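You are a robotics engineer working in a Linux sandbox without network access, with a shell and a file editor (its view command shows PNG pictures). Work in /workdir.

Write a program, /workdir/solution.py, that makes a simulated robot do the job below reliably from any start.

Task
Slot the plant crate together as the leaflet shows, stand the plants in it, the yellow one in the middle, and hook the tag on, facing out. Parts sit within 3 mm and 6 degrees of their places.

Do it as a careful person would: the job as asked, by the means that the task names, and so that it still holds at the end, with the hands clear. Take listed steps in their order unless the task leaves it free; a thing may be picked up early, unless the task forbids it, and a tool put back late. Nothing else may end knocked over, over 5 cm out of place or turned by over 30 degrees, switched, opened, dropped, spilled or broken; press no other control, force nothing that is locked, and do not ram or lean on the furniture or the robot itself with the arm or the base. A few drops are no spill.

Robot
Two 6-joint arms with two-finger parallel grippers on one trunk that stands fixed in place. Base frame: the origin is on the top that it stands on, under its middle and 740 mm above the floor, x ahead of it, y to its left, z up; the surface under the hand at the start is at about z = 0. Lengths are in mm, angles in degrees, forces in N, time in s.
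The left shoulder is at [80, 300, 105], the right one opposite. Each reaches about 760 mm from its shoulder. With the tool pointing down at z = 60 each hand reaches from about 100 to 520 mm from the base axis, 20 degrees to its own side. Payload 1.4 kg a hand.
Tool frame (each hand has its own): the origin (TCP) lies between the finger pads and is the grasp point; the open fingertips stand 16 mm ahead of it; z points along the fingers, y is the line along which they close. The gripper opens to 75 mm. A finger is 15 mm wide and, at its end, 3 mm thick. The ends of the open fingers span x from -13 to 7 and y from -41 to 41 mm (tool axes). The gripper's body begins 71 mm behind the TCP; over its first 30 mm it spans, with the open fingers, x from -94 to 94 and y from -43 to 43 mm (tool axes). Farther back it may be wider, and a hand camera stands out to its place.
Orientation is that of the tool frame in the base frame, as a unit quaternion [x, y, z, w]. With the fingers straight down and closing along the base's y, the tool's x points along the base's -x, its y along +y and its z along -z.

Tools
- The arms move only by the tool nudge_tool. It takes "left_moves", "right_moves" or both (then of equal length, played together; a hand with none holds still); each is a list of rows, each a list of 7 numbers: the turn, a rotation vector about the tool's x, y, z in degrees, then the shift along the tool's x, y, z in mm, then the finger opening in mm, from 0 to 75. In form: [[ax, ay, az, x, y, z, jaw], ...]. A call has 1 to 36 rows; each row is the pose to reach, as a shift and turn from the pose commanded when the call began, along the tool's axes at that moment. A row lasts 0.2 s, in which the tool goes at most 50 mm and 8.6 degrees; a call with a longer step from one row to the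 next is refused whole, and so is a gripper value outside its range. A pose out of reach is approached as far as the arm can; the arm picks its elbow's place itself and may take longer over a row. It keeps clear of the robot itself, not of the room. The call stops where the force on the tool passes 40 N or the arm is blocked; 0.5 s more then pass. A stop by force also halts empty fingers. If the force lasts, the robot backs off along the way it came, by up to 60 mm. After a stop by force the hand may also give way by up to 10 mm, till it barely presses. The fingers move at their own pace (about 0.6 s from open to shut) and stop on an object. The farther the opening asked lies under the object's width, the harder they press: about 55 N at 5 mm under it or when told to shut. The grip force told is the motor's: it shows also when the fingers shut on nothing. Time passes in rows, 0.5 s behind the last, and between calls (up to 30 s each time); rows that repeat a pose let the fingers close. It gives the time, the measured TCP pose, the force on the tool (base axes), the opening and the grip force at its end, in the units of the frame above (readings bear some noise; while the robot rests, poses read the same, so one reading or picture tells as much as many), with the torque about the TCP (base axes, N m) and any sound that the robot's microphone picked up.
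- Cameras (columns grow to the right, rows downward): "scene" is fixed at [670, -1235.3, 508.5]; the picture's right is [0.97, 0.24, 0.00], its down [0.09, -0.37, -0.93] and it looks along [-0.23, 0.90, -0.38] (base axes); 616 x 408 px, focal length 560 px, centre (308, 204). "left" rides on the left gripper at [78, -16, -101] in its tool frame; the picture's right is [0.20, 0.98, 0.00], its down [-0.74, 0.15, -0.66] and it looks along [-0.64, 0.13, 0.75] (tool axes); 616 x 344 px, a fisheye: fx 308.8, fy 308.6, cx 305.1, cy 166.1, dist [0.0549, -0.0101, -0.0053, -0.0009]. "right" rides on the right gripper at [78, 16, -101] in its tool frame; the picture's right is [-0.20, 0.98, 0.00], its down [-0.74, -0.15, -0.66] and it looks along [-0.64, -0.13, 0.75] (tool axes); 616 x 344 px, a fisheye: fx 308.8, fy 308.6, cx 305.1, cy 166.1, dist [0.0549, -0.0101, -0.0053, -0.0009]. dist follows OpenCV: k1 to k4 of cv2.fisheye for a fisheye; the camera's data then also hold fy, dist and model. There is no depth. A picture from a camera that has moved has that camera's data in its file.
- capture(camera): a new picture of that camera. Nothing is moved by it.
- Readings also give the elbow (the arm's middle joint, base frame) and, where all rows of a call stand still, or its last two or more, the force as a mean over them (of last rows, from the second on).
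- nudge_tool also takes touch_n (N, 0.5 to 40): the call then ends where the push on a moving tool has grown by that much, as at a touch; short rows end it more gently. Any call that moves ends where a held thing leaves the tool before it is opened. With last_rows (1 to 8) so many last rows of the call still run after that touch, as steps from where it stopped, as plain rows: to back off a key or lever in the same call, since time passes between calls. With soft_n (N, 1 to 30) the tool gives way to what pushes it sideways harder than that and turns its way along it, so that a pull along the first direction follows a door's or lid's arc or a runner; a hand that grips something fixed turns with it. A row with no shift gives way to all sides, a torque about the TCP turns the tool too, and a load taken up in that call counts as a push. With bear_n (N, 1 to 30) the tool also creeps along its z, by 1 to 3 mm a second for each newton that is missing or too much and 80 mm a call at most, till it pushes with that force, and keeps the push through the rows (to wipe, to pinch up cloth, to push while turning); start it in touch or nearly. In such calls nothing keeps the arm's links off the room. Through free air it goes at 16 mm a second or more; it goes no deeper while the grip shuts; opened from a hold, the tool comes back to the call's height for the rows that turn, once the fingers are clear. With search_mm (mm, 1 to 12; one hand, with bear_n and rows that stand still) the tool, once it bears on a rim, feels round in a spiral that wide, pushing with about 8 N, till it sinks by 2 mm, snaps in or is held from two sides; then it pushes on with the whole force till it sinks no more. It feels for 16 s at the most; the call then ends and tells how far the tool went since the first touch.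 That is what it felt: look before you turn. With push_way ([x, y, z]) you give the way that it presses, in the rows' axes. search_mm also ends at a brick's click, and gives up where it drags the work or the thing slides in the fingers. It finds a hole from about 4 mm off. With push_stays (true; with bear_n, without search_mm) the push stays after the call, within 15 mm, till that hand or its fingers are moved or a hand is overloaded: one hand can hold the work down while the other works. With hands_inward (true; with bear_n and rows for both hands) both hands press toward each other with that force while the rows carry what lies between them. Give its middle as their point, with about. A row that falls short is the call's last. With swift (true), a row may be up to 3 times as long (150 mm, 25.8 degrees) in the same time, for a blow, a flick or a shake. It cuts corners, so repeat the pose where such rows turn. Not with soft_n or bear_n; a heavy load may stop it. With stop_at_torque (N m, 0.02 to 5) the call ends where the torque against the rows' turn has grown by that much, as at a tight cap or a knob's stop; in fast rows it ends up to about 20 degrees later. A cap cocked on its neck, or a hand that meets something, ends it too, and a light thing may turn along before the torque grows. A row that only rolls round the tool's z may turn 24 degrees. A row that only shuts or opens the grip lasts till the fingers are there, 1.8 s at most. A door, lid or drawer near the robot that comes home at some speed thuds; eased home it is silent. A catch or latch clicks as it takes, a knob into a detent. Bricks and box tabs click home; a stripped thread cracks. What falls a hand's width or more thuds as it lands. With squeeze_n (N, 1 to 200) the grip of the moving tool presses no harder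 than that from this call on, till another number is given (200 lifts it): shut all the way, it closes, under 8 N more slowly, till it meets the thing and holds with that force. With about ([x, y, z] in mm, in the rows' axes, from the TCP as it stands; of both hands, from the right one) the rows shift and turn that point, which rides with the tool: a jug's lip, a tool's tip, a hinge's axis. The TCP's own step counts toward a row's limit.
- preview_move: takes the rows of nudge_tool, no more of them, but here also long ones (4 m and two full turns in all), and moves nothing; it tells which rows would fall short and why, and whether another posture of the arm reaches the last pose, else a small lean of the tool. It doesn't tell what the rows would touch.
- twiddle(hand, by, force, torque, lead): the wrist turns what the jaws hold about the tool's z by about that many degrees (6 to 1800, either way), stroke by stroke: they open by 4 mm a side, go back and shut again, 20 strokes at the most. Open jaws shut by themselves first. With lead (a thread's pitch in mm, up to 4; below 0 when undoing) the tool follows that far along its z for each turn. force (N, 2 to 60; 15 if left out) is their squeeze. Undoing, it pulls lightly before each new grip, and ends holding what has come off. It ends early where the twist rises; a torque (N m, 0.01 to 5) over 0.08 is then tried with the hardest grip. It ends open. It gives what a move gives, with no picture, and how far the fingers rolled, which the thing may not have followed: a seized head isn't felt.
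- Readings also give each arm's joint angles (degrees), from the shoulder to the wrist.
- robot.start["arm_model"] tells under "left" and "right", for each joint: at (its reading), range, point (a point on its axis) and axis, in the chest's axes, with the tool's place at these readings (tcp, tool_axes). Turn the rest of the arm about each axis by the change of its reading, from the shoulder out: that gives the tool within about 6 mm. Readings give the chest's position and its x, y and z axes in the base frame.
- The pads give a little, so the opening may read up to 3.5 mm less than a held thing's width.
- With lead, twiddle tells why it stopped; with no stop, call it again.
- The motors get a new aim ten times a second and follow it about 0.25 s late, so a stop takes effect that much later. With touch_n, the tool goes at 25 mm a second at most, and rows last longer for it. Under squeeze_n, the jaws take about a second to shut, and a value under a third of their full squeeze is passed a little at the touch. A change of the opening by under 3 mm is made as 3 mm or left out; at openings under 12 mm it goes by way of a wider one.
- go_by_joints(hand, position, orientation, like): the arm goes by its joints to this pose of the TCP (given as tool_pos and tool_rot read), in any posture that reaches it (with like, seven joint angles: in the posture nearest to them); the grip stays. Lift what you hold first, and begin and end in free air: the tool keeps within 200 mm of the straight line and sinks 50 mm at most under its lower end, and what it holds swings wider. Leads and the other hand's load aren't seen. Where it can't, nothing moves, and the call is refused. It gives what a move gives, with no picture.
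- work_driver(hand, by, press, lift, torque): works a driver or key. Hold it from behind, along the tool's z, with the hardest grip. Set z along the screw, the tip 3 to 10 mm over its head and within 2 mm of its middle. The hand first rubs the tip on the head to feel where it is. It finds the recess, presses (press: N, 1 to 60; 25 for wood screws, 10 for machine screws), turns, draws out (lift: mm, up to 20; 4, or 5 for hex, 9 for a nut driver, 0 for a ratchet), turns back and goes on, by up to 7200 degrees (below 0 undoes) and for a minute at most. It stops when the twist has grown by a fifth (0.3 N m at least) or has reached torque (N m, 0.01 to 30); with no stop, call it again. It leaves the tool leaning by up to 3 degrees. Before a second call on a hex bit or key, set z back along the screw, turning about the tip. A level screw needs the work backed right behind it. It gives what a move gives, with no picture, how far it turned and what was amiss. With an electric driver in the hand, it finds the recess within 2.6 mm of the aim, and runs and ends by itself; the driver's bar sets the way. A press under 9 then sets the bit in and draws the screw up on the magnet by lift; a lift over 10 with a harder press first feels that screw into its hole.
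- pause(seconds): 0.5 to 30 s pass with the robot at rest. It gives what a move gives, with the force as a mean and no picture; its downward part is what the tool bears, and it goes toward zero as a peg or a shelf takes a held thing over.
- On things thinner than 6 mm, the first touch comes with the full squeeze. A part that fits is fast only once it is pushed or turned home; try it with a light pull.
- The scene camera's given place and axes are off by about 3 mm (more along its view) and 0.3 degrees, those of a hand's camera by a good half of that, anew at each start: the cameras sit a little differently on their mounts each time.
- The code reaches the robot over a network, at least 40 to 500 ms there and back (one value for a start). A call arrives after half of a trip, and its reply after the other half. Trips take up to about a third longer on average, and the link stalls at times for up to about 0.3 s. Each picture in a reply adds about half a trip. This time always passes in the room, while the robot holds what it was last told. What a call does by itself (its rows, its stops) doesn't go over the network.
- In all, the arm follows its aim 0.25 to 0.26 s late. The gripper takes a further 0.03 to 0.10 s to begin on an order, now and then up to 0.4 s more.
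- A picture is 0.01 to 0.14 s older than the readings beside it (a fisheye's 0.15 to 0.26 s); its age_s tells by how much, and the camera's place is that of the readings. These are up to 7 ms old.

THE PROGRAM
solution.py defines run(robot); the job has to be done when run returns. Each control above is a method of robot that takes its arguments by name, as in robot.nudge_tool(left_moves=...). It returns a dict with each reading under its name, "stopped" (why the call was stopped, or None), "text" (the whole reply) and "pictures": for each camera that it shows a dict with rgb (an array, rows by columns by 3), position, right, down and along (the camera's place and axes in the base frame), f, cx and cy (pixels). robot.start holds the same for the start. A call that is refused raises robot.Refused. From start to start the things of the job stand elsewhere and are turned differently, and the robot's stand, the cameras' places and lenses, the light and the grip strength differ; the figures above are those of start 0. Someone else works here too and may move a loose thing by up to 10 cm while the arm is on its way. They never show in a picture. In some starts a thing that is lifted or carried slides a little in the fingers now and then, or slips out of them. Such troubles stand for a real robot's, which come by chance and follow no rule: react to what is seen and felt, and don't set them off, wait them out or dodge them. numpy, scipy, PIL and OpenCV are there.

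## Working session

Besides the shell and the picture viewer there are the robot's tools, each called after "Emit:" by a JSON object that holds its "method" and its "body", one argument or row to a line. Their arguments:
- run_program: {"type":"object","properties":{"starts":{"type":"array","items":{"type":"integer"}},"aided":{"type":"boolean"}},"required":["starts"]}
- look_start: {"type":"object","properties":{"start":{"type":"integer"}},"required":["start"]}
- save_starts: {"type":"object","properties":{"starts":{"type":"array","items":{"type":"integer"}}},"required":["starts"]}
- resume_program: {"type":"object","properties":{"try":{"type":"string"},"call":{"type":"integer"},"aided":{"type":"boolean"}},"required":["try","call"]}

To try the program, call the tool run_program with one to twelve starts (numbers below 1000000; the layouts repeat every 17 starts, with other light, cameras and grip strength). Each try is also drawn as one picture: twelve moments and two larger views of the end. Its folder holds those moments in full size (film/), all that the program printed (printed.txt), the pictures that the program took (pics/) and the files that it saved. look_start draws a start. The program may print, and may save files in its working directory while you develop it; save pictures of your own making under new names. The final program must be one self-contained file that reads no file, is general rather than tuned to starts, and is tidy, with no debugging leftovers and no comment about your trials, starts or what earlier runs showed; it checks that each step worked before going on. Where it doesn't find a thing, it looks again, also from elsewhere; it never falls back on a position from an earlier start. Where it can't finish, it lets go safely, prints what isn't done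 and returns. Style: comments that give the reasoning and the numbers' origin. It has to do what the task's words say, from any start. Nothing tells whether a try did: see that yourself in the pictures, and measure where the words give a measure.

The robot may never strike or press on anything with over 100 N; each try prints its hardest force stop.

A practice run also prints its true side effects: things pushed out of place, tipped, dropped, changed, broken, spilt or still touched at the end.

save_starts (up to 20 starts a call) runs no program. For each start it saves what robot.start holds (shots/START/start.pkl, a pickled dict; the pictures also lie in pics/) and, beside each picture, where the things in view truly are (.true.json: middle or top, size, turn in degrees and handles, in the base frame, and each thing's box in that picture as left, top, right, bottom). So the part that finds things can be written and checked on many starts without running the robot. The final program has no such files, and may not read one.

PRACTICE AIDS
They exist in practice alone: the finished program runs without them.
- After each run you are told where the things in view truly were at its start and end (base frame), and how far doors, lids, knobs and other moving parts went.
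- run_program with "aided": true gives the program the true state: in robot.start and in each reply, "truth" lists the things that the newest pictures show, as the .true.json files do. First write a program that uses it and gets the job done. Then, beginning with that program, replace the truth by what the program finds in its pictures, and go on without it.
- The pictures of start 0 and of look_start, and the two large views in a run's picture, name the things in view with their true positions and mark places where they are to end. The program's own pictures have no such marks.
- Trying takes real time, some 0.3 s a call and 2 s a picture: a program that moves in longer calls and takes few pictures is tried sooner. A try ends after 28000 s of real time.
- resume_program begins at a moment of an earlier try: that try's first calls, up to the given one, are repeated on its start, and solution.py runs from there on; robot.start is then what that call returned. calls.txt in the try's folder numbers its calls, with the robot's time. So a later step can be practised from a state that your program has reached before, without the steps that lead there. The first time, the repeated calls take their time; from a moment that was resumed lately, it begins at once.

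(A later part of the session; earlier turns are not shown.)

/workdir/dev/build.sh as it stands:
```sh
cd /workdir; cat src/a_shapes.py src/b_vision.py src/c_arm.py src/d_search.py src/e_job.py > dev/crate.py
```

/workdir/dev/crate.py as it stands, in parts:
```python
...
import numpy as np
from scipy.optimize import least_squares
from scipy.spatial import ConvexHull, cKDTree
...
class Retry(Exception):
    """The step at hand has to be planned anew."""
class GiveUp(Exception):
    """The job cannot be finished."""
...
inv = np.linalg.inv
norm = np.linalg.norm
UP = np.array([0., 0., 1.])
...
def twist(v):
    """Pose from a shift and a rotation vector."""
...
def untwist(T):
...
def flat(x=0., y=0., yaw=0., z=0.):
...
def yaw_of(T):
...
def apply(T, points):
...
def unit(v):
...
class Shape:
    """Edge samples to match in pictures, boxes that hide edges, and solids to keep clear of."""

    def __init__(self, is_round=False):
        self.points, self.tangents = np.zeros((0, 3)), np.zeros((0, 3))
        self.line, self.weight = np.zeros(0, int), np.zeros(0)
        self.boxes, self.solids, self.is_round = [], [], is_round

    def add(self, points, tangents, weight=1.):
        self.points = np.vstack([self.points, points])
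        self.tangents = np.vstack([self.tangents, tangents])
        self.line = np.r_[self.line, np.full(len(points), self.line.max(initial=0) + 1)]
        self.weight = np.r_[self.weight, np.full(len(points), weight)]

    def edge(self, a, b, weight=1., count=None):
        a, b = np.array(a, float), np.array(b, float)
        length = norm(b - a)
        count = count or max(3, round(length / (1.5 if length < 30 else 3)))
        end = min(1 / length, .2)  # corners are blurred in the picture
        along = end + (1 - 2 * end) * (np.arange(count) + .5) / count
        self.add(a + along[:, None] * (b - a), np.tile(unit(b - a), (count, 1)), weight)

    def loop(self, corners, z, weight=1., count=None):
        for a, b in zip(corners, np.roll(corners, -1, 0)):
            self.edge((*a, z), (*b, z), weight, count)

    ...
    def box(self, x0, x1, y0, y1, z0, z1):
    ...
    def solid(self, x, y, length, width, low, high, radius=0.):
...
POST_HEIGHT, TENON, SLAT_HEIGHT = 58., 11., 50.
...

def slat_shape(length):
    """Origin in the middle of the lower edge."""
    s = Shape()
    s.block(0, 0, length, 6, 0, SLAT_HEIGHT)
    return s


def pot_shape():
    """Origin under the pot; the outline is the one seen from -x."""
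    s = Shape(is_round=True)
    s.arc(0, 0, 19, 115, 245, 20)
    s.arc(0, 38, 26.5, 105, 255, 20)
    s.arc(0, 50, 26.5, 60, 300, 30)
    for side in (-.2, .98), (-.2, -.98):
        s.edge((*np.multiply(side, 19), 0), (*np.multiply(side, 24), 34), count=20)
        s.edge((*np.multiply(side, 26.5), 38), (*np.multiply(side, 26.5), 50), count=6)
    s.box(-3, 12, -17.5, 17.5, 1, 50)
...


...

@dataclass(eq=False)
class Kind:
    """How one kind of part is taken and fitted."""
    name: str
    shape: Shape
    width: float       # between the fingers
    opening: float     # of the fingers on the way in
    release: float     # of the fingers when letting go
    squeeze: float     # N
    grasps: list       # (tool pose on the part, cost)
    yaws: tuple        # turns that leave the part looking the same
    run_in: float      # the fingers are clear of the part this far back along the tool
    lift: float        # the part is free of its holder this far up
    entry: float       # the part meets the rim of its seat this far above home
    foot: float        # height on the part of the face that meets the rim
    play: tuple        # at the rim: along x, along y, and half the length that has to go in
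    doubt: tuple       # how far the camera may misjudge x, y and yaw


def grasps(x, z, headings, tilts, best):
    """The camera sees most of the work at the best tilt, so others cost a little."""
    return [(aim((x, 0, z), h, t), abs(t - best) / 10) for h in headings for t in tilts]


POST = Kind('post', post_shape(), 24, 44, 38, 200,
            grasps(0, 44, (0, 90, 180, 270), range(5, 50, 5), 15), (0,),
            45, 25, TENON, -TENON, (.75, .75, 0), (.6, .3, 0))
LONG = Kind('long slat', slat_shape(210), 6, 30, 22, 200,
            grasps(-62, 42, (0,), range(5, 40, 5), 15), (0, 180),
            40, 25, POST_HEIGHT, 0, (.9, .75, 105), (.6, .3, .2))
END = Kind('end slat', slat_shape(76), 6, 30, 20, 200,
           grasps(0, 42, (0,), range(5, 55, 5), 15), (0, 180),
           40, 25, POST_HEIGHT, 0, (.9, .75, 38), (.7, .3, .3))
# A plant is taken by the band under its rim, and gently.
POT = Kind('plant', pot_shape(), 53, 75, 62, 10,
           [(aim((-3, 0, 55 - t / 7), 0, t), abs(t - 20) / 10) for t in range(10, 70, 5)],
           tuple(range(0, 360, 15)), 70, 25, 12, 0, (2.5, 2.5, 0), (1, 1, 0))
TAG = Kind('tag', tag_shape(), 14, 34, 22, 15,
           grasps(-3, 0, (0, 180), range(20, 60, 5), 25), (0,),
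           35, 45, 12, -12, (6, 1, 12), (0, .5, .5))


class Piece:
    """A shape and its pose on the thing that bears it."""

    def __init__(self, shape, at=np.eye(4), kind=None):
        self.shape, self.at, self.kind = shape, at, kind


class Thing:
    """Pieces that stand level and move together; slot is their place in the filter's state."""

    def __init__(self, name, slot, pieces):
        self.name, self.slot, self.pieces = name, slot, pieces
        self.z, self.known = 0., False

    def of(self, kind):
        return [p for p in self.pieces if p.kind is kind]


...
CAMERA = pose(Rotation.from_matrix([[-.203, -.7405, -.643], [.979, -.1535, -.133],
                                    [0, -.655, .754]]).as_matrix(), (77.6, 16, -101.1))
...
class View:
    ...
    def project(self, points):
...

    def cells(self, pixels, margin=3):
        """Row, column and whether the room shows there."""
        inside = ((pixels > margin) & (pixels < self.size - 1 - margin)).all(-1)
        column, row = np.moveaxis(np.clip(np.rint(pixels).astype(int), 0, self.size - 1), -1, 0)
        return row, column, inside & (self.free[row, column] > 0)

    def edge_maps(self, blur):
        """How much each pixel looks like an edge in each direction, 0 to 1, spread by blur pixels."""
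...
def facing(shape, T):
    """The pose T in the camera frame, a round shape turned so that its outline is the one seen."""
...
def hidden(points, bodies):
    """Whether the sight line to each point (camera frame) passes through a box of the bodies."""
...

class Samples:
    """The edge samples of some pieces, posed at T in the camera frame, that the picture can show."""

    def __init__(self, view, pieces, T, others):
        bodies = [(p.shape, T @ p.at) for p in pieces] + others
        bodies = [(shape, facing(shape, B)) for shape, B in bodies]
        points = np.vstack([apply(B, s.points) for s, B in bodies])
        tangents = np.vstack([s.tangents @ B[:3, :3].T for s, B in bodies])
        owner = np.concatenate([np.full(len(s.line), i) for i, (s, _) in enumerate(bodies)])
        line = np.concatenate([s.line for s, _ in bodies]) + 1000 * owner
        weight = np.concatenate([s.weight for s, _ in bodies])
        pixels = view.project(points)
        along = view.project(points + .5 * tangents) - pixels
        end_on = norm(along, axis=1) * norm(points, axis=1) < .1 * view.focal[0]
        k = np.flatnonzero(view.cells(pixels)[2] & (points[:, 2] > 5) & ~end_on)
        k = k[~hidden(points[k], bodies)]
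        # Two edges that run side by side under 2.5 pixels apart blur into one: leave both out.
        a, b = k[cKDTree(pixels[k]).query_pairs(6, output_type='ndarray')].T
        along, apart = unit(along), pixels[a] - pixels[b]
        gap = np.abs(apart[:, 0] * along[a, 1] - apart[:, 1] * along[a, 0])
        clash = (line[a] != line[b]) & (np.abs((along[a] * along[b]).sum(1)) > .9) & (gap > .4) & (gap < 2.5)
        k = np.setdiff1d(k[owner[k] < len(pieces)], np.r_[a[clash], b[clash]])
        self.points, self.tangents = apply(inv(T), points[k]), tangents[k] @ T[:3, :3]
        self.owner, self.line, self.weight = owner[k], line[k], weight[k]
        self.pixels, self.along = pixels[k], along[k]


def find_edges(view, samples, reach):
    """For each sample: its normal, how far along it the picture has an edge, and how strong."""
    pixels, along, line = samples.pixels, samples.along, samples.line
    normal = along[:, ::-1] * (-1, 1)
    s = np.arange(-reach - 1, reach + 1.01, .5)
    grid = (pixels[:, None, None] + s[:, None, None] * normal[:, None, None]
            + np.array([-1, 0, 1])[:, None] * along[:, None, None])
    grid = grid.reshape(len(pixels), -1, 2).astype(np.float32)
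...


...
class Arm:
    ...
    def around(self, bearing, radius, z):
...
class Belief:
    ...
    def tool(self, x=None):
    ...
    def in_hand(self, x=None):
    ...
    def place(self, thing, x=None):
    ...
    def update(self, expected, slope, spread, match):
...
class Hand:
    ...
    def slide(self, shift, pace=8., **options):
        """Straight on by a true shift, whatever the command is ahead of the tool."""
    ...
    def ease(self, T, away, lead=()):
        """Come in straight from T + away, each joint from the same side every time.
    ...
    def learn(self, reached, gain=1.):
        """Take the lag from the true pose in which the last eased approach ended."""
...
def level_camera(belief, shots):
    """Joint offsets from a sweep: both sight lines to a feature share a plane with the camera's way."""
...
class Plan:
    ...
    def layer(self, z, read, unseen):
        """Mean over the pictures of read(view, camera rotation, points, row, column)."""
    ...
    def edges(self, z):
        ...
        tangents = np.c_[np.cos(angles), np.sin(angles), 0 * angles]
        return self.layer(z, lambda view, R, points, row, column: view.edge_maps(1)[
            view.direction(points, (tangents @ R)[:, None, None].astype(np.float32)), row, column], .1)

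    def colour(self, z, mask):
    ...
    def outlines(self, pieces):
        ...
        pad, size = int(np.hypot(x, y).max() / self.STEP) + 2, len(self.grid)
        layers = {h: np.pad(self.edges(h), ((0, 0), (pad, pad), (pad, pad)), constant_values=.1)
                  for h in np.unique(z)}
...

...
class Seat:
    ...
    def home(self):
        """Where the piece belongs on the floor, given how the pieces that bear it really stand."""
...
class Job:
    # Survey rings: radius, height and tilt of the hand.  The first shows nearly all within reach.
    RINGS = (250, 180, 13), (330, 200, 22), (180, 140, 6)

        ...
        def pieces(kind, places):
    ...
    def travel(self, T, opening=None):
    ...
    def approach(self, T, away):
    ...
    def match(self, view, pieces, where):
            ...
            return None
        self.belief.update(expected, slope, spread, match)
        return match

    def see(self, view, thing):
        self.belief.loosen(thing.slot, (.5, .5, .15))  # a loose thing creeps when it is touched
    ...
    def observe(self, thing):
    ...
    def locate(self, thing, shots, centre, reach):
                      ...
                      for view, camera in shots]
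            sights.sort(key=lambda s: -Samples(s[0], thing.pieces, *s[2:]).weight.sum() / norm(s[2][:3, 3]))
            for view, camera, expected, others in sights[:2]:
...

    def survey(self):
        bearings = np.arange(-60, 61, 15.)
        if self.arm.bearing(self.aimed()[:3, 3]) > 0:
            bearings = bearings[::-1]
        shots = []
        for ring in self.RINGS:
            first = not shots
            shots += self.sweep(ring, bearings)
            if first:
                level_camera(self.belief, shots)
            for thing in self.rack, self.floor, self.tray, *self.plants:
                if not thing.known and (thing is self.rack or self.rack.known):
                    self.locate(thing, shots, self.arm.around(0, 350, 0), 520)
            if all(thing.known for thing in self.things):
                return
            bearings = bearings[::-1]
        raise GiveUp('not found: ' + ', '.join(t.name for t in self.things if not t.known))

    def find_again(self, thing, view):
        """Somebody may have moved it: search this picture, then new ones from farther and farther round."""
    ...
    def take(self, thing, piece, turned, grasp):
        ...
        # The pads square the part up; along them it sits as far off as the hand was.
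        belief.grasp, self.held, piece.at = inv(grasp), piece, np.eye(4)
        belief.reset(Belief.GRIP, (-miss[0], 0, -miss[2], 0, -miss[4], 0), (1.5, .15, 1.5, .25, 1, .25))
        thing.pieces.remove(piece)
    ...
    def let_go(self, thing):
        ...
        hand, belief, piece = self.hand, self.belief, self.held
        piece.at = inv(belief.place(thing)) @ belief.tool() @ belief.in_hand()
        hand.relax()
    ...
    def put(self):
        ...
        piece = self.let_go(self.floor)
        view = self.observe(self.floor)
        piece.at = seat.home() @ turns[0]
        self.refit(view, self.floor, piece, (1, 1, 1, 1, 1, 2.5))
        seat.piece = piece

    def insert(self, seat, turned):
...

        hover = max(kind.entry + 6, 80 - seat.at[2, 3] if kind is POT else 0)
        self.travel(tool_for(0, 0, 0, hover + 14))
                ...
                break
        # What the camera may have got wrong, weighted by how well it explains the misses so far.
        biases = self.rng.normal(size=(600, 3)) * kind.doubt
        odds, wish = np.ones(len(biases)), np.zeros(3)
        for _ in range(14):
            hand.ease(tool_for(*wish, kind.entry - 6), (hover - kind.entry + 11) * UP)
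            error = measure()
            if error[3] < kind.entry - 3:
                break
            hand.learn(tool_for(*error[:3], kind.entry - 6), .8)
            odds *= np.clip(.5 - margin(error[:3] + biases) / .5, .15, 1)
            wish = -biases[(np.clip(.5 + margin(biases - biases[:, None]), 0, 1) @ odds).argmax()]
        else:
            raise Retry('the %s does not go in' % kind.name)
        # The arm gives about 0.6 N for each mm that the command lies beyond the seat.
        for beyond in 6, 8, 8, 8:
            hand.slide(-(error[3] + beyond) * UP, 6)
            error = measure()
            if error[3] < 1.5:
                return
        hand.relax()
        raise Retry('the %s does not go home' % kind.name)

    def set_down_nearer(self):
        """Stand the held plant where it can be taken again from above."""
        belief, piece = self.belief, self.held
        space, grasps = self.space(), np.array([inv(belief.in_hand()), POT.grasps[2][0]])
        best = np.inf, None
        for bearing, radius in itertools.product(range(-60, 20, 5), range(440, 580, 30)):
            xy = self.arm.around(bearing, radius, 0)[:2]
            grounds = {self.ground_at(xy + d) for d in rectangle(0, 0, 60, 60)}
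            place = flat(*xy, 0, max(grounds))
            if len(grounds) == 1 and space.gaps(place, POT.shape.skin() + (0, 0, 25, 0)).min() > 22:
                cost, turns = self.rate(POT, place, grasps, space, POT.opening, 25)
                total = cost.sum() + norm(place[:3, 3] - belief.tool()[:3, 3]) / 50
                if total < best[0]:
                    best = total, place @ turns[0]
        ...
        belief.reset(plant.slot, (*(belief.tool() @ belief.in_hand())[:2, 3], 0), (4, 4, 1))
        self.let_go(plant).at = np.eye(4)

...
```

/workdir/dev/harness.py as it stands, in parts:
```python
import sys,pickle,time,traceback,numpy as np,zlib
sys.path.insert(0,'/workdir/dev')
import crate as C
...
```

View /workdir/v/a.png

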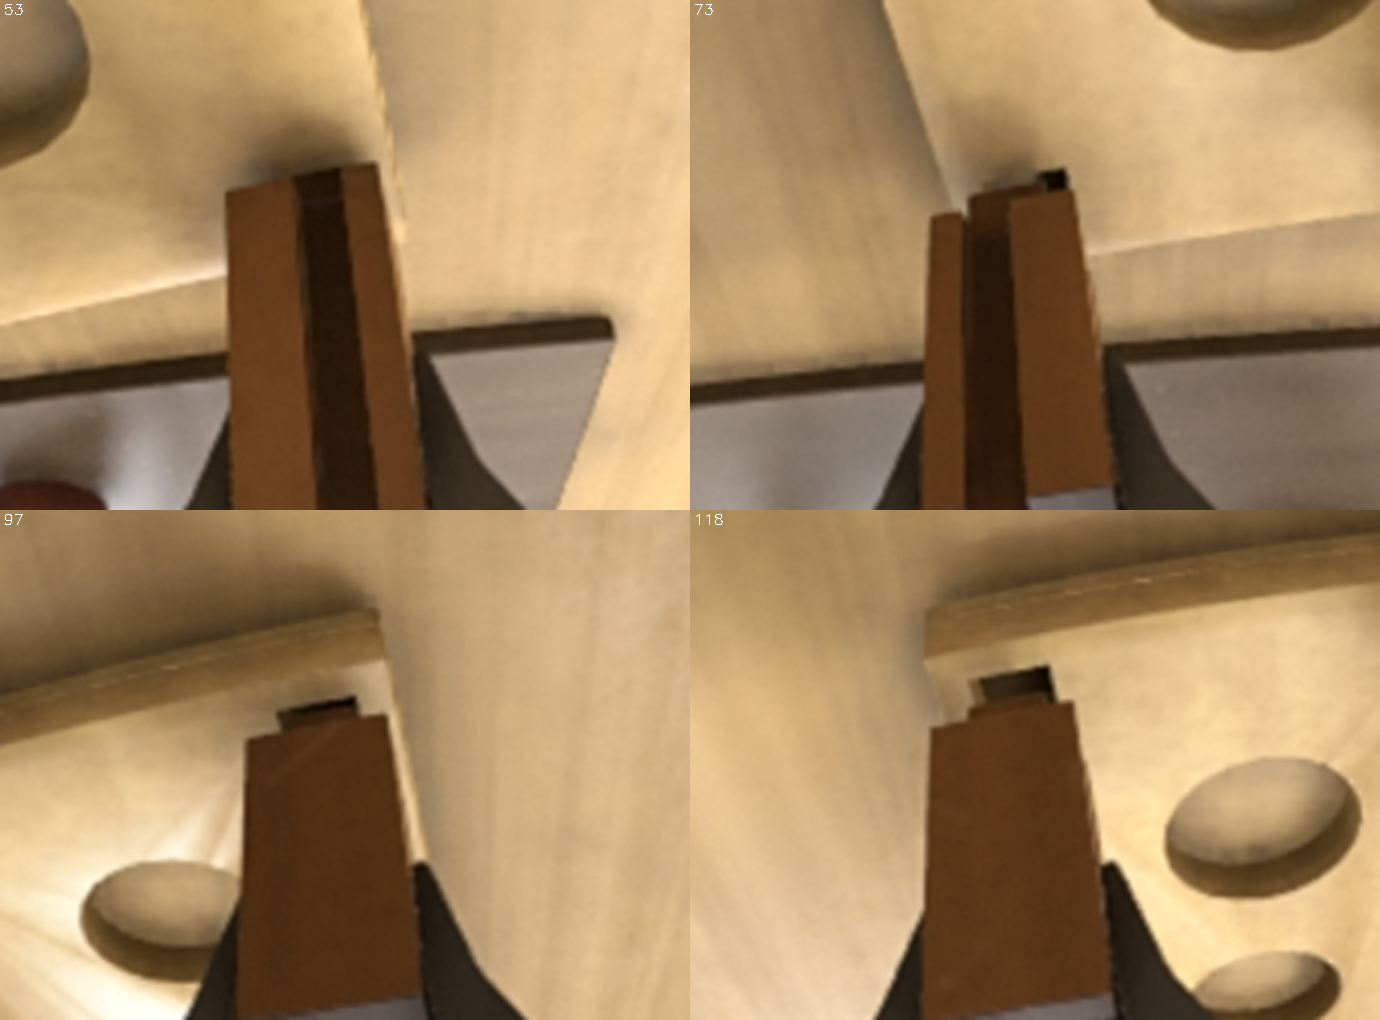

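```bash
cd /workdir && cat > dev/ed.py <<'E'
def sub(f,a,b,n=1):
    p='/workdir/src/'+f+'.py'; s=open(p).read()
    assert s.count(a)>=1,(f,a[:60]); assert n!=1 or s.count(a)==1,('many',f,a[:60])
    open(p,'w').write(s.replace(a,b))
def cut(f,a,b,new):
    """replace from the start of a up to (not including) b"""
    p='/workdir/src/'+f+'.py'; s=open(p).read()
    i=s.index(a); j=s.index(b,i+1) if b else len(s)
    open(p,'w').write(s[:i]+new+s[j:])
E
python3 - <<'E'
import sys; sys.path.insert(0,'/workdir/dev')
from ed import *
A,B,Cc,D,E='a_shapes','b_vision','c_arm','d_search','e_job'
sub(A,"from scipy.optimize import least_squares","from scipy.linalg import block_diag\nfrom scipy.optimize import least_squares")
cut(A,"    def __init__(self, is_round=False):","    def loop(",'''    def __init__(self, is_round=False):
        self.points, self.tangents, self.bevels = np.zeros((3, 0, 3))
        self.line, self.weight = np.zeros(0, int), np.zeros(0)
        self.boxes, self.solids, self.is_round = [], [], is_round

    def add(self, points, tangents, weight=1., bevel=(0, 0, 0)):
        """The bevel leads from the axis of a rounded edge out to where a sharp one would be."""
        self.points = np.vstack([self.points, points])
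        self.tangents = np.vstack([self.tangents, tangents])
        self.bevels = np.vstack([self.bevels, np.tile(bevel, (len(points), 1))])
        self.line = np.r_[self.line, np.full(len(points), self.line.max(initial=0) + 1)]
        self.weight = np.r_[self.weight, np.full(len(points), weight)]

    def edge(self, a, b, weight=1., count=None, bevel=(0, 0, 0)):
        a, b = np.array(a, float), np.array(b, float)
        length = norm(b - a)
        count = count or max(3, round(length / (1.5 if length < 30 else 3)))
        end = min(1 / length, .2)  # corners are blurred in the picture
        along = end + (1 - 2 * end) * (np.arange(count) + .5) / count
        self.add(a + along[:, None] * (b - a), np.tile(unit(b - a), (count, 1)), weight, bevel)

''')
cut(A,"def slat_shape(length):","def pot_shape",'''def slat_shape(length):
    """Origin in the middle of the lower edge; the long edges are rounded, the ends cut square."""
    s = Shape()
    x, r = length / 2, 1.3
    for side in -1, 1:
        for z, out in (0, -r), (SLAT_HEIGHT, r):
            s.edge((-x, 3 * side, z), (x, 3 * side, z), bevel=(0, r * side, out))
            s.edge((x * side, -2.5, z), (x * side, 2.5, z), count=6)
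        for y in -3, 3:
            s.edge((x * side, y, r), (x * side, y, SLAT_HEIGHT - r))
    s.box(-x, x, -3, 3, 0, SLAT_HEIGHT)
    s.solid(0, 0, length, 6, 0, SLAT_HEIGHT)
    return s


''')
sub(A,"    doubt: tuple       # how far the camera may misjudge x, y and yaw\n","    doubt: tuple       # how far the camera may misjudge x, y and yaw\n    slack: tuple       # how far the part may stray in its seat: shift and turn\n")
sub(A,"(.75, .75, 0), (.6, .3, 0))","(.75, .75, 0), (.6, .3, 0), (.6, .6, .1, .15, .15, 2))")
sub(A,"(.9, .75, 105), (.6, .3, .2))","(1, .75, 105), (.8, .3, .2), (.7, .6, .1, .7, .05, .25))")
sub(A,"(.9, .75, 38), (.7, .3, .3))","(1, .75, 38), (.8, .3, .3), (.7, .6, .1, .7, .1, .6))")
sub(A,"(2.5, 2.5, 0), (1, 1, 0))","(2.5, 2.5, 0), (1, 1, 0), (1.5, 1.5, .3, .7, .7, .01))")
sub(A,"(6, 1, 12), (0, .5, .5))","(6, 1, 12), (0, .5, .5), (1.5, .7, .2, 1.5, .3, 1.5))")
cut(A,"class Piece:","class Thing:",'''class Piece:
    """A shape and its pose on the thing that bears it."""

    def __init__(self, shape, at=np.eye(4), kind=None):
        self.shape, self.kind = shape, kind
        self.settle(at)

    def settle(self, at):
        self.at = self.rest = at

    def likely(self):
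        """Where it was seen last, but standing as gravity makes it."""
        stray = inv(self.rest) @ self.at
        return self.rest @ flat(*np.clip(stray[:2, 3], -3, 3), yaw_of(stray))


''')
cut(B,"class Samples:","def find_edges",'''class Samples:
    """The edge samples of the bodies (shape, pose in the camera frame) that the picture can show."""

    def __init__(self, view, bodies, others):
        count = len(bodies)
        bodies = [(shape, facing(shape, T)) for shape, T in bodies + others]
        points = np.vstack([apply(T, s.points) for s, T in bodies])
        tangents = np.vstack([s.tangents @ T[:3, :3].T for s, T in bodies])
        bevels = np.vstack([s.bevels @ T[:3, :3].T for s, T in bodies])
        owner = np.concatenate([np.full(len(s.line), i) for i, (s, _) in enumerate(bodies)])
        line = np.concatenate([s.line for s, _ in bodies]) + 1000 * owner
        weight = np.concatenate([s.weight for s, _ in bodies])
        pixels = view.project(points)
        along = view.project(points + .5 * tangents) - pixels
        end_on = norm(along, axis=1) * norm(points, axis=1) < .1 * view.focal[0]
        before_fingers = apply(CAMERA, points)[:, 0] > 6.5
        k = np.flatnonzero(view.cells(pixels, before_fingers)[2] & (points[:, 2] > 5) & ~end_on)
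        k = k[~hidden(points[k], bodies)]
        # A rounded edge shows inside the sharp one as an outline, and hardly at all as a crease.
        across = unit(np.cross(points, tangents))
        out, radius = (across * bevels).sum(1), norm(bevels, axis=1) / np.sqrt(2)
        points = points - (np.sign(out) * np.maximum(np.abs(out) - radius, 0))[:, None] * across
        pixels, weight = view.project(points), np.where(np.abs(out) < radius, .15, weight)
        # Two edges that run side by side under 2.5 pixels apart blur into one: leave both out.
        a, b = k[cKDTree(pixels[k]).query_pairs(6, output_type='ndarray')].T
        along, apart = unit(along), pixels[a] - pixels[b]
        gap = np.abs(apart[:, 0] * along[a, 1] - apart[:, 1] * along[a, 0])
        clash = (line[a] != line[b]) & (np.abs((along[a] * along[b]).sum(1)) > .9) & (gap > .4) & (gap < 2.5)
        k = np.setdiff1d(k[owner[k] < count], np.r_[a[clash], b[clash]])
        self.points, self.tangents, self.pixels, self.along = points[k], tangents[k], pixels[k], along[k]
        self.owner, self.line, self.weight = owner[k], line[k], weight[k]


''')
sub(B,'''    def cells(self, pixels, margin=3):
        """Row, column and whether the room shows there."""
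        inside = ((pixels > margin) & (pixels < self.size - 1 - margin)).all(-1)''','''    def cells(self, pixels, before_fingers=False):
        """Row, column and whether the room shows there."""
        inside = ((pixels > 3) & (pixels < self.size - 4)).all(-1)''')
sub(B,"inside & (self.free[row, column] > 0)","inside & ((self.free[row, column] > 0) | before_fingers)")
cut(B,"@dataclass\nclass Match:",None,'''@dataclass
class Match:
    T: np.ndarray            # pose in the camera frame
    covariance: np.ndarray   # of a twist in its own axes
    places: np.ndarray       # of the pieces on it
    samples: Samples
    found: np.ndarray        # which samples lie on an edge of the picture

    @property
    def seen(self):
        return self.samples.weight.sum()

    @property
    def share(self):
        return (self.samples.weight * self.found).sum() / (self.seen + 5)


def posed(pieces, T):
    return [(p.shape, T @ p.at) for p in pieces]


def fit(view, pieces, expected, spread, others, T):
    """Pull the outline, starting at T, onto the picture's edges, against a prior pose of that covariance.

    The first piece is rigid; each of the others may stray on it by the slack of its seat.
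    """
    likely = np.array([p.likely() for p in pieces])
    places, loose = likely.copy(), np.arange(1, len(pieces))
    prior = block_diag(inv(spread), *(np.diag(np.power(p.kind.slack, -2.)) for p in pieces[1:]))
    for reach in 7, 4, 3, 2, 2:
        samples = Samples(view, [(p.shape, T @ at) for p, at in zip(pieces, places)], others)
        if len(samples.line) < 12:
            return Match(T, spread, places, samples, np.zeros(len(samples.line), bool))
        normal, offset, strength = find_edges(view, samples, reach)
        target = samples.pixels + normal * offset[:, None]
        trust = samples.weight * np.clip((strength - 1) / 5, 0, 1)
        local = apply(inv(T @ places)[samples.owner], samples.points[:, None])
        for _ in range(3):
            frames = (T @ places)[samples.owner]
            points = apply(frames, local)[:, 0]
            pixels = view.project(points)
            miss = ((target - pixels) * normal).sum(1)
            slope = 10 * ((view.project(points + .1 * np.eye(3)[:, None]) - pixels) * normal).sum(2).T
            whole, own = slope @ T[:3, :3], (slope[:, None] @ frames[:, :3, :3])[:, 0]
            own = np.c_[own, np.radians(np.cross(local[:, 0], own))]
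            J = np.hstack([whole, np.radians(np.cross(apply(inv(T), points), whole))]
                          + [own * (samples.owner == i)[:, None] for i in loose])
            weighted = J.T * trust / (1 + (4 * miss / reach) ** 2) ** 2
            covariance = inv(weighted @ J + prior)
            strain = untwist(np.vstack([[inv(expected) @ T], (inv(likely) @ places)[1:]])).ravel()
            step = twist((covariance @ (weighted @ miss - prior @ strain)).reshape(-1, 6))
            T, places[1:] = T @ step[0], places[1:] @ step[1:]
    return Match(T, covariance[:6, :6], places, samples, (np.abs(miss) < 1) & (strength > 2.5))


def likely_poses(view, samples, expected, spread, rng, count=3):
    """The best few of many poses drawn from the prior, scored on the blurred edge maps."""
    k = rng.choice(len(samples.line), 150, p=samples.weight / samples.weight.sum())
    direction = view.direction(samples.points[k], samples.tangents[k])
    poses = expected @ twist(1.6 * rng.normal(size=(4000, 6)) @ np.linalg.cholesky(spread).T)
    pixels = view.project(apply(poses @ inv(expected), samples.points[k]))
    row, column, shows = view.cells(pixels)
    score = np.where(shows, view.edge_maps(2)[direction, row, column], .25).mean(1)
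    best = []
    for _ in range(count):
        i = score.argmax()
        best.append(poses[i])
        score[np.abs(pixels[:, :15] - pixels[i, :15]).mean((1, 2)) < 2.5] = -1
    return best


def track(view, pieces, expected, spread, others, rng):
    """Fit from the expected pose and, unless that is plainly right, from other likely ones."""
    match = fit(view, pieces, expected, spread, others, expected)
    if match.share < .8:
        samples = Samples(view, posed(pieces, expected), others)
        for start in likely_poses(view, samples, expected, spread, rng) if len(samples.line) >= 12 else ():
            other = fit(view, pieces, expected, spread, others, start)
            if other.share > match.share + .02:
                match = other
    return match
''')
sub(E,"-Samples(s[0], thing.pieces, *s[2:]).weight.sum()","-Samples(s[0], posed(thing.pieces, s[2]), s[3]).weight.sum()")
sub(E,"        self.belief.update(expected, slope, spread, match)\n","        self.belief.update(expected, slope, spread, match)\n        for piece, at in zip(pieces, match.places):\n            piece.at = at\n")
sub(E,"belief.grasp, self.held, piece.at = inv(grasp), piece, np.eye(4)\n","belief.grasp, self.held = inv(grasp), piece\n        piece.settle(np.eye(4))\n")
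sub(E,"piece.at = inv(belief.place(thing)) @ belief.tool() @ belief.in_hand()","piece.settle(inv(belief.place(thing)) @ belief.tool() @ belief.in_hand())")
sub(E,"self.let_go(plant).at = np.eye(4)","self.let_go(plant).settle(np.eye(4))")
sub(E,'''        view = self.observe(self.floor)
        piece.at = seat.home() @ turns[0]
        self.refit(view, self.floor, piece, (1, 1, 1, 1, 1, 2.5))
''','''        piece.settle(seat.home() @ turns[0])
        view = self.observe(self.floor)
        self.refit(view, self.floor, piece, (1, 1, 1, 1, 1, 2.5))
''')
sub(E,'''            view = self.observe(self.floor)
            for bearer in seat.after:
                self.refit(view, self.floor, bearer.piece, (.4, .4, .2, .3, .3, 1.5))
''','''            self.observe(self.floor)
''')
cut(E,"        hover = max(kind.entry + 6","        # The arm gives about",'''        # What the camera may have got wrong, weighted by how well it explains the misses so far.
        biases = self.rng.normal(size=(600, 3)) * kind.doubt
        odds = np.ones(len(biases))

        def chances(error):
            return np.clip(.5 + margin(error[..., None, :3] + biases), 0, 1)

        hover = max(kind.entry + 7, 80 - seat.at[2, 3] if kind is POT else 0)
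        self.travel(tool_for(0, 0, 0, hover + 14))
        measure()
        if kind is TAG:  # the plate hangs lower than the hook: bring it down well outside the slat
            self.approach(tool_for(0, -8, 0, hover + 14), 20 * UP)
        for _ in range(3):
            self.approach(tool_for(0, 0, 0, hover), 14 * UP)
            error = measure()
            hand.learn(belief.tool())
            if kind is not POT or margin(error) > -2.5:
                break
        wish, patience = np.zeros(3), 0
        for _ in range(24):
            hand.ease(tool_for(*wish, kind.entry + 3), (hover - kind.entry + 7) * UP)
            error = measure()
            hand.learn(belief.tool(), .7)
            patience += 1
            if chances(error) @ odds < (.8 - .1 * patience) * (chances(wish) @ odds):
                continue
            hand.slide(-(error[3] - kind.entry + 6) * UP, 2)
            before, error = error, measure()
            if error[3] < kind.entry - 3:
                break
            odds *= 1 - .85 * chances(before)
            wish, patience = -biases[(chances(-biases) @ odds).argmax()], 0
        else:
            raise Retry('the %s does not go in' % kind.name)
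''')
sub(E,"RINGS = (250, 180, 13), (330, 200, 22), (180, 140, 6)","RINGS = (250, 180, 13), (180, 150, 0), (330, 200, 22)")
cut(E,"    def survey(self):","    def find_again",'''    def survey(self):
        bearings = np.arange(-60, 61, 15.)
        shots = self.sweep(self.RINGS[0], bearings)
        for ring in self.RINGS[1:]:
            bearings = bearings[::-1]
            shots += self.sweep(ring, bearings)
            if not self.rack.known:
                level_camera(self.belief, shots)
            for thing in self.rack, self.floor, self.tray, *self.plants:
                if not thing.known and (thing is self.rack or self.rack.known):
                    self.locate(thing, shots, self.arm.around(0, 350, 0), 520)
            if all(thing.known for thing in self.things):
                return
        raise GiveUp('not found: ' + ', '.join(t.name for t in self.things if not t.known))

''')
sub(D,'''        return self.layer(z, lambda view, R, points, row, column: view.edge_maps(1)[
            view.direction(points, (tangents @ R)[:, None, None].astype(np.float32)), row, column], .1)
''','''        edges = self.layer(z, lambda view, R, points, row, column: view.edge_maps(1)[
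            view.direction(points, (tangents @ R)[:, None, None].astype(np.float32)), row, column], .1)
        return edges - cv2.GaussianBlur(edges.mean(0), (0, 0), 4)  # else clutter fits any outline
''')
sub(D,", constant_values=.1)",")")
E
sh dev/build.sh; python3 -c "
import sys; sys.path.insert(0,'dev'); import crate"
```

```text
(no output)
```

Emit:
{"method": "run_program", "body": {
  "starts": [0]
}}

```text
start 0: the program ran to its end; ended at 797 s after 361 calls; force stops 0; side effects: none; picture: runs/010_start0/film.png
truly, at the start (base frame, mm): crate floor middle [467.0, -282.0, 10.0], turned -39.0 degrees; grooved corner post middle [91.0, -97.0, 44.0], turned -41.0 degrees; grooved corner post middle [130.0, -131.0, 44.0], turned 49.0 degrees; grooved corner post middle [169.0, -165.0, 44.0], turned 49.0 degrees; grooved corner post middle [209.0, -199.0, 44.0], turned -41.0 degrees; long slat middle [301.0, 26.0, 33.0], turned -41.0 degrees; long slat middle [261.0, -19.0, 33.0], turned -41.0 degrees; end slat middle [165.0, -42.0, 33.0], turned -41.0 degrees; end slat middle [253.0, -118.0, 33.0], turned -41.0 degrees; pink dwarf dianthus middle [603.0, -474.0, 54.0], turned 44.0 degrees; yellow dwarf dianthus middle [700.0, -548.0, 54.0], turned 114.0 degrees; pink dwarf dianthus middle [710.0, -442.0, 54.0], turned -176.0 degrees; chalk tag middle [579.0, -580.0, 34.0], turned -46.0 degrees; plant crate leaflet middle [563.0, 4.0, 133.0], turned -45.0 degrees; crate timber board middle [222.0, -65.0, 10.0], turned -41.0 degrees
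truly, at the end (base frame, mm): crate floor middle [466.0, -282.0, 10.0], turned -39.0 degrees; grooved corner post middle [582.0, -318.0, 44.0], turned 141.0 degrees; grooved corner post middle [408.0, -176.0, 44.0], turned -129.0 degrees; grooved corner post middle [525.0, -387.0, 44.0], turned 51.0 degrees; grooved corner post middle [351.0, -246.0, 44.0], turned -39.0 degrees; long slat middle [436.0, -318.0, 45.0], turned 141.0 degrees; long slat middle [496.0, -244.0, 45.0], turned -39.0 degrees; end slat middle [378.0, -210.0, 45.0], turned -129.0 degrees; end slat middle [556.0, -353.0, 45.0], turned 51.0 degrees; pink dwarf dianthus middle [516.0, -324.0, 54.0], turned 95.0 degrees; yellow dwarf dianthus middle [700.0, -548.0, 54.0], turned 114.0 degrees; pink dwarf dianthus middle [415.0, -242.0, 54.0], turned -96.0 degrees; chalk tag middle [579.0, -580.0, 34.0], turned -46.0 degrees; plant crate leaflet middle [563.0, 4.0, 133.0], turned -45.0 degrees; crate plant board middle [652.0, -511.0, 24.0], turned -46.0 degrees; crate timber board middle [222.0, -65.0, 10.0], turned -41.0 degrees
ff [ 0.1  1.7  0.6  0.5  2.6 -0.1] 
Trying again: a pose is out of reach
[330] TAKE plant yellow plant [0. 0.] heading -15 tilt 55 t 710.6 cpu 186
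[333]   see plant board n135 0.32 d7 [ 757.6 -633.4 -138.7] off [ 0.1  1.7  0.6  0.5  2.6 -0.1] FAIL
[333]   see yellow plant n46 0.49 d7 [ 697.6 -556.1    0. ] off [ 0.1  1.7  0.6  0.5  2.6 -0.1] FAIL
[333]   see plant board n116 0.39 d12 [ 757.6 -633.4 -138.7] off [ 0.1  1.7  0.6  0.5  2.6 -0.1] FAIL
[333] locate plant board False [ 757.6 -633.4 -138.7] 0.0 off [ 0.1  1.7  0.6  0.5  2.6 -0.1]
[333] locate yellow plant False [ 697.6 -556.1    0. ] 8.0 off [ 0.1  1.7  0.6  0.5  2.6 -0.1]
[340] locate yellow plant True [ 650.7 -550.2    0. ] 8.0 off [ 0.1  1.7  0.6  0.5  2.6 -0.1]
Trying again: the yellow plant was not where it had been
[340] TAKE plant yellow plant [0. 0.] heading -30 tilt 55 t 731.6 cpu 201
[342]   see plant board n130 0.23 d0 [ 757.6 -633.4 -138.7] off [ 0.1  1.7  0.6  0.5  2.6 -0.1] FAIL
[342]   see yellow plant n51 0.52 d4 [ 650.7 -550.2    0. ] off [ 0.1  1.7  0.6  0.5  2.6 -0.1] FAIL
[342]   see plant board n124 0.33 d4 [ 757.6 -633.4 -138.7] off [ 0.1  1.7  0.6  0.5  2.6 -0.1] FAIL
[342] locate plant board False [ 757.6 -633.4 -138.7] 0.0 off [ 0.1  1.7  0.6  0.5  2.6 -0.1]
[342] locate yellow plant False [ 650.7 -550.2    0. ] 8.0 off [ 0.1  1.7  0.6  0.5  2.6 -0.1]
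[349] locate yellow plant True [ 649.9 -549.7   -0. ] 8.0 off [ 0.1  1.7  0.6  0.5  2.6 -0.1]
Trying again: the yellow plant was not where it had been
[349] TAKE plant yellow plant [0. 0.] heading -30 tilt 55 t 756.7 cpu 215
[351]   see plant board n110 0.40 d2 [ 757.6 -633.4 -138.7] off [ 0.1  1.7  0.6  0.5  2.6 -0.1] FAIL
[351]   see yellow plant n58 0.59 d4 [ 666.5 -545.4    0. ] off [-0.1  1.4  1.   1.   3.  -0. ] 
[353]   see plant board n216 0.31 d1 [ 757.6 -633.4 -138.7] off [-0.1  1.4  1.   1.   3.  -0. ] FAIL
[353]   see yellow plant n79 0.44 d9 [ 666.5 -545.4    0. ] off [-0.1  1.4  1.   1.   3.  -0. ] FAIL
[353]   see plant board n217 0.31 d1 [ 757.6 -633.4 -138.7] off [-0.1  1.4  1.   1.   3.  -0. ] FAIL
[353] locate plant board True [ 463.5 -866.6   89.5] 0.0 off [-0.1  1.4  1.   1.   3.  -0. ]
[353] locate yellow plant False [ 666.5 -545.4    0. ] 8.0 off [-0.1  1.4  1.   1.   3.  -0. ]
[361] locate yellow plant True [ 646.7 -551.1    0. ] 0.0 off [-0.1  1.4  1.   1.   3.  -0. ]
Trying again: the yellow plant was not where it had been
Stopped: the yellow plant was not where it had been
[361] end t 796.4 cpu 230
```

```bash
cd /workdir; grep -v -E "see |held |refit |lag " runs/010_start0/printed.txt | cut -c1-110 | sed 's/ F \[.*//' | head -110
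```

```text
[38] locate timber board True [225.  -64.1 -41.4] 0.0 off [ 0.   2.  -0.1 -0.4  2.2 -1.8]
[38] locate crate floor True [ 471.3 -284.7  -39.5] 0.0 off [ 0.   2.  -0.1 -0.4  2.2 -1.8]
[38] locate plant board True [ 627.  -516.3  -45.9] 0.0 off [ 0.   2.  -0.1 -0.4  2.2 -1.8]
[38] locate pink plant True [ 686.5 -445.4   -0.1] 8.0 off [ 0.   2.  -0.1 -0.4  2.2 -1.8]
[38] locate yellow plant True [ 701.9 -561.    -0. ] 8.0 off [ 0.   2.  -0.1 -0.4  2.2 -1.8]
[38] locate other pink plant True [ 583.4 -464.4   -0.1] 8.0 off [ 0.   2.  -0.1 -0.4  2.2 -1.8]
[38] TAKE post timber board [ -78. -110.] heading 180 tilt 25 t 36.9 cpu 73
[46] INSERT post [112.  45.] turn 0
[49]  ERR [-2.01, -14.31, -0.53, 87.94]
[51]  ERR [2.66, -2.27, 0.92, 12.46]
[53]  ERR [0.36, 0.17, -0.03, 15.22]
[55]  ERR [0.18, -0.29, -0.0, 3.84]
[57]  ERR [0.08, -0.48, -0.05, 0.31]
[57] HOME
[61] TAKE post timber board [  26. -110.] heading -0 tilt 15 t 114.6 cpu 79
[70] INSERT post [112. -45.] turn 0
[73]  ERR [7.56, -3.63, -0.41, 85.03]
[75]  ERR [-1.1, 0.94, 0.23, 15.79]
[77]  ERR [0.37, 0.16, 0.2, 14.6]
[79]  ERR [0.27, 0.2, 0.24, 5.3]
[81]  ERR [0.38, -0.07, 0.26, 0.47]
[81] HOME
[85] TAKE post timber board [ -25.8 -109.8] heading -180 tilt 15 t 160.0 cpu 83
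[94] INSERT post [-112.   45.] turn 0
[97]  ERR [-4.18, -5.27, 0.81, 84.95]
[99]  ERR [-0.86, -0.7, -0.17, 14.81]
[101]  ERR [-0.55, 0.04, -0.03, 15.35]
[103]  ERR [-0.51, -0.13, 0.01, 6.2]
[105]  ERR [-0.27, -0.24, 0.04, -0.12]
[105] HOME
[109] TAKE post timber board [  78.4 -110. ] heading -1 tilt 15 t 206.7 cpu 87
[117] INSERT post [-112.  -45.] turn 0
[120]  ERR [-3.14, 1.67, 0.36, 83.09]
[122]  ERR [1.7, 0.12, -0.04, 17.43]
[124]  ERR [0.01, -0.6, 0.07, 14.05]
[126]  ERR [0.12, -0.12, 0.08, 4.95]
[128]  ERR [-0.15, -0.25, 0.11, -0.12]
[128] HOME
[132] TAKE long slat timber board [ 0.2 60.3] heading -0 tilt 15 t 245.0 cpu 91
[142] INSERT long slat [ 0.  47.5] turn 0
[145]  ERR [-1.7, 2.68, 0.13, 81.56]
[147]  ERR [0.87, -1.43, 0.07, 59.73]
[149]  ERR [-0.03, -0.92, 0.03, 59.43]
[151]  ERR [-0.15, -0.05, 0.08, 62.15]
[153]  ERR [-0.03, 0.11, 0.05, 51.52]
[155]  ERR [0.12, 0.12, 0.07, -0.37]
[155] HOME
[159] TAKE long slat timber board [ -0.2 120.4] heading -180 tilt 15 t 295.9 cpu 96
[170] INSERT long slat [  0.  -47.5] turn 0
[173]  ERR [-4.14, 2.87, 0.42, 81.26]
[175]  ERR [-0.49, -0.26, -0.23, 60.5]
[177]  ERR [-0.68, 0.01, -0.05, 60.42]
[179]  ERR [-0.51, 0.28, -0.07, 53.53]
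[181]  ERR [-0.37, 0.25, 0.05, -0.51]
[181] HOME
[185] TAKE end slat timber board [-58.2 -20.2] heading 180 tilt 35 t 350.5 cpu 102
[194] INSERT end slat [-114.5    0. ] turn 0
[197]  ERR [2.71, 3.06, 0.44, 83.72]
[199]  ERR [-1.31, -0.77, 0.59, 63.29]
[201]  ERR [-0.04, -0.01, -0.03, 61.01]
[203]  ERR [-0.32, 0.2, -0.34, 52.26]
[205]  ERR [1.57, -0.85, -0.42, -0.6]
[205] HOME
[209] TAKE end slat timber board [ 58.2 -20.5] heading -0 tilt 35 t 400.2 cpu 110
[218] INSERT end slat [114.5   0. ] turn 0
[221]  ERR [2.1, -0.98, -0.7, 86.82]
[223]  ERR [-1.65, -1.47, 0.69, 59.64]
[225]  ERR [-0.06, -0.98, 0.2, 61.07]
[227]  ERR [-0.05, 0.02, -0.03, 60.78]
[229]  ERR [0.3, 0.05, -0.04, 51.82]
[231]  ERR [0.6, 0.15, -0.47, -0.21]
[231] HOME
[235] TAKE plant other pink plant [0. 0.] heading -30 tilt 25 t 454.3 cpu 120
Trying again: a pose is out of reach
[238] TAKE plant other pink plant [0. 0.] heading -30 tilt 30 t 462.3 cpu 124
[248] INSERT plant [66.  0.] turn 60
[251]  ERR [-0.32, -2.17, -0.59, 81.59]
[253]  ERR [-2.7, -0.75, 0.03, 64.77]
[255]  ERR [0.51, -0.14, 0.2, 20.2]
[257]  ERR [0.16, -0.02, 0.34, 6.19]
[259]  ERR [2.31, -0.33, 0.39, -2.42]
[259] HOME
[263] TAKE plant pink plant [0. 0.] heading 15 tilt 50 t 518.3 cpu 134
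Trying again: a pose is out of reach
[265] TAKE plant pink plant [0. 0.] heading -15 tilt 50 t 525.5 cpu 136
[281] STAGE
[288] TAKE plant pink plant [0. 0.] heading 0 tilt 10 t 599.9 cpu 148
[297] INSERT plant [-66.   0.] turn 105
[300]  ERR [-0.5, 0.43, -0.59, 88.95]
[302]  ERR [-0.25, 1.16, -0.25, 66.31]
[304]  ERR [0.79, -0.35, 0.01, 17.97]
[306]  ERR [0.6, -0.35, -0.04, 6.7]
[308]  ERR [1.47, 0.04, -0.12, -1.72]
[308] HOME
[312] TAKE plant yellow plant [0. 0.] heading -15 tilt 60 t 653.6 cpu 162
[316] locate yellow plant True [ 699.7 -553.6   -0. ] 8.0 off [ 0.2  1.3 -0.   0.1  2.6 -0.2]
Trying again: the yellow plant was not where it had been
[316] TAKE plant yellow plant [0. 0.] heading -15 tilt 60 t 668.0 cpu 166
[319] locate plant board True [ 743.5 -690.5  130.8] 0.0 off [ 0.2  1.3 -0.   0.1  2.6 -0.2]
[319] locate yellow plant False [ 699.7 -553.6   -0. ] 8.0 off [ 0.2  1.3 -0.   0.1  2.6 -0.2]
[326] locate yellow plant True [ 683.4 -554.4    0.1] 0.0 off [ 0.2  1.3 -0.   0.1  2.6 -0.2]
Trying again: the yellow plant was not where it had been
[326] TAKE plant yellow plant [0. 0.] heading 0 tilt 55 t 692.4 cpu 177
[328] locate plant board True [ 757.6 -633.4 -138.7] 0.0 off [ 0.2  1.3 -0.   0.1  2.6 -0.2]
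[328] locate yellow plant True [ 681.5 -556.     0. ] 8.0 off [ 0.2  1.3 -0.   0.1  2.6 -0.2]
Trying again: the yellow plant was not where it had been
[328] TAKE plant yellow plant [0. 0.] heading 0 tilt 55 t 701.2 cpu 184
Trying again: a pose is out of reach
[330] TAKE plant yellow plant [0. 0.] heading -15 tilt 55 t 710.6 cpu 186
[333] locate plant board False [ 757.6 -633.4 -138.7] 0.0 off [ 0.1  1.7  0.6  0.5  2.6 -0.1]
```

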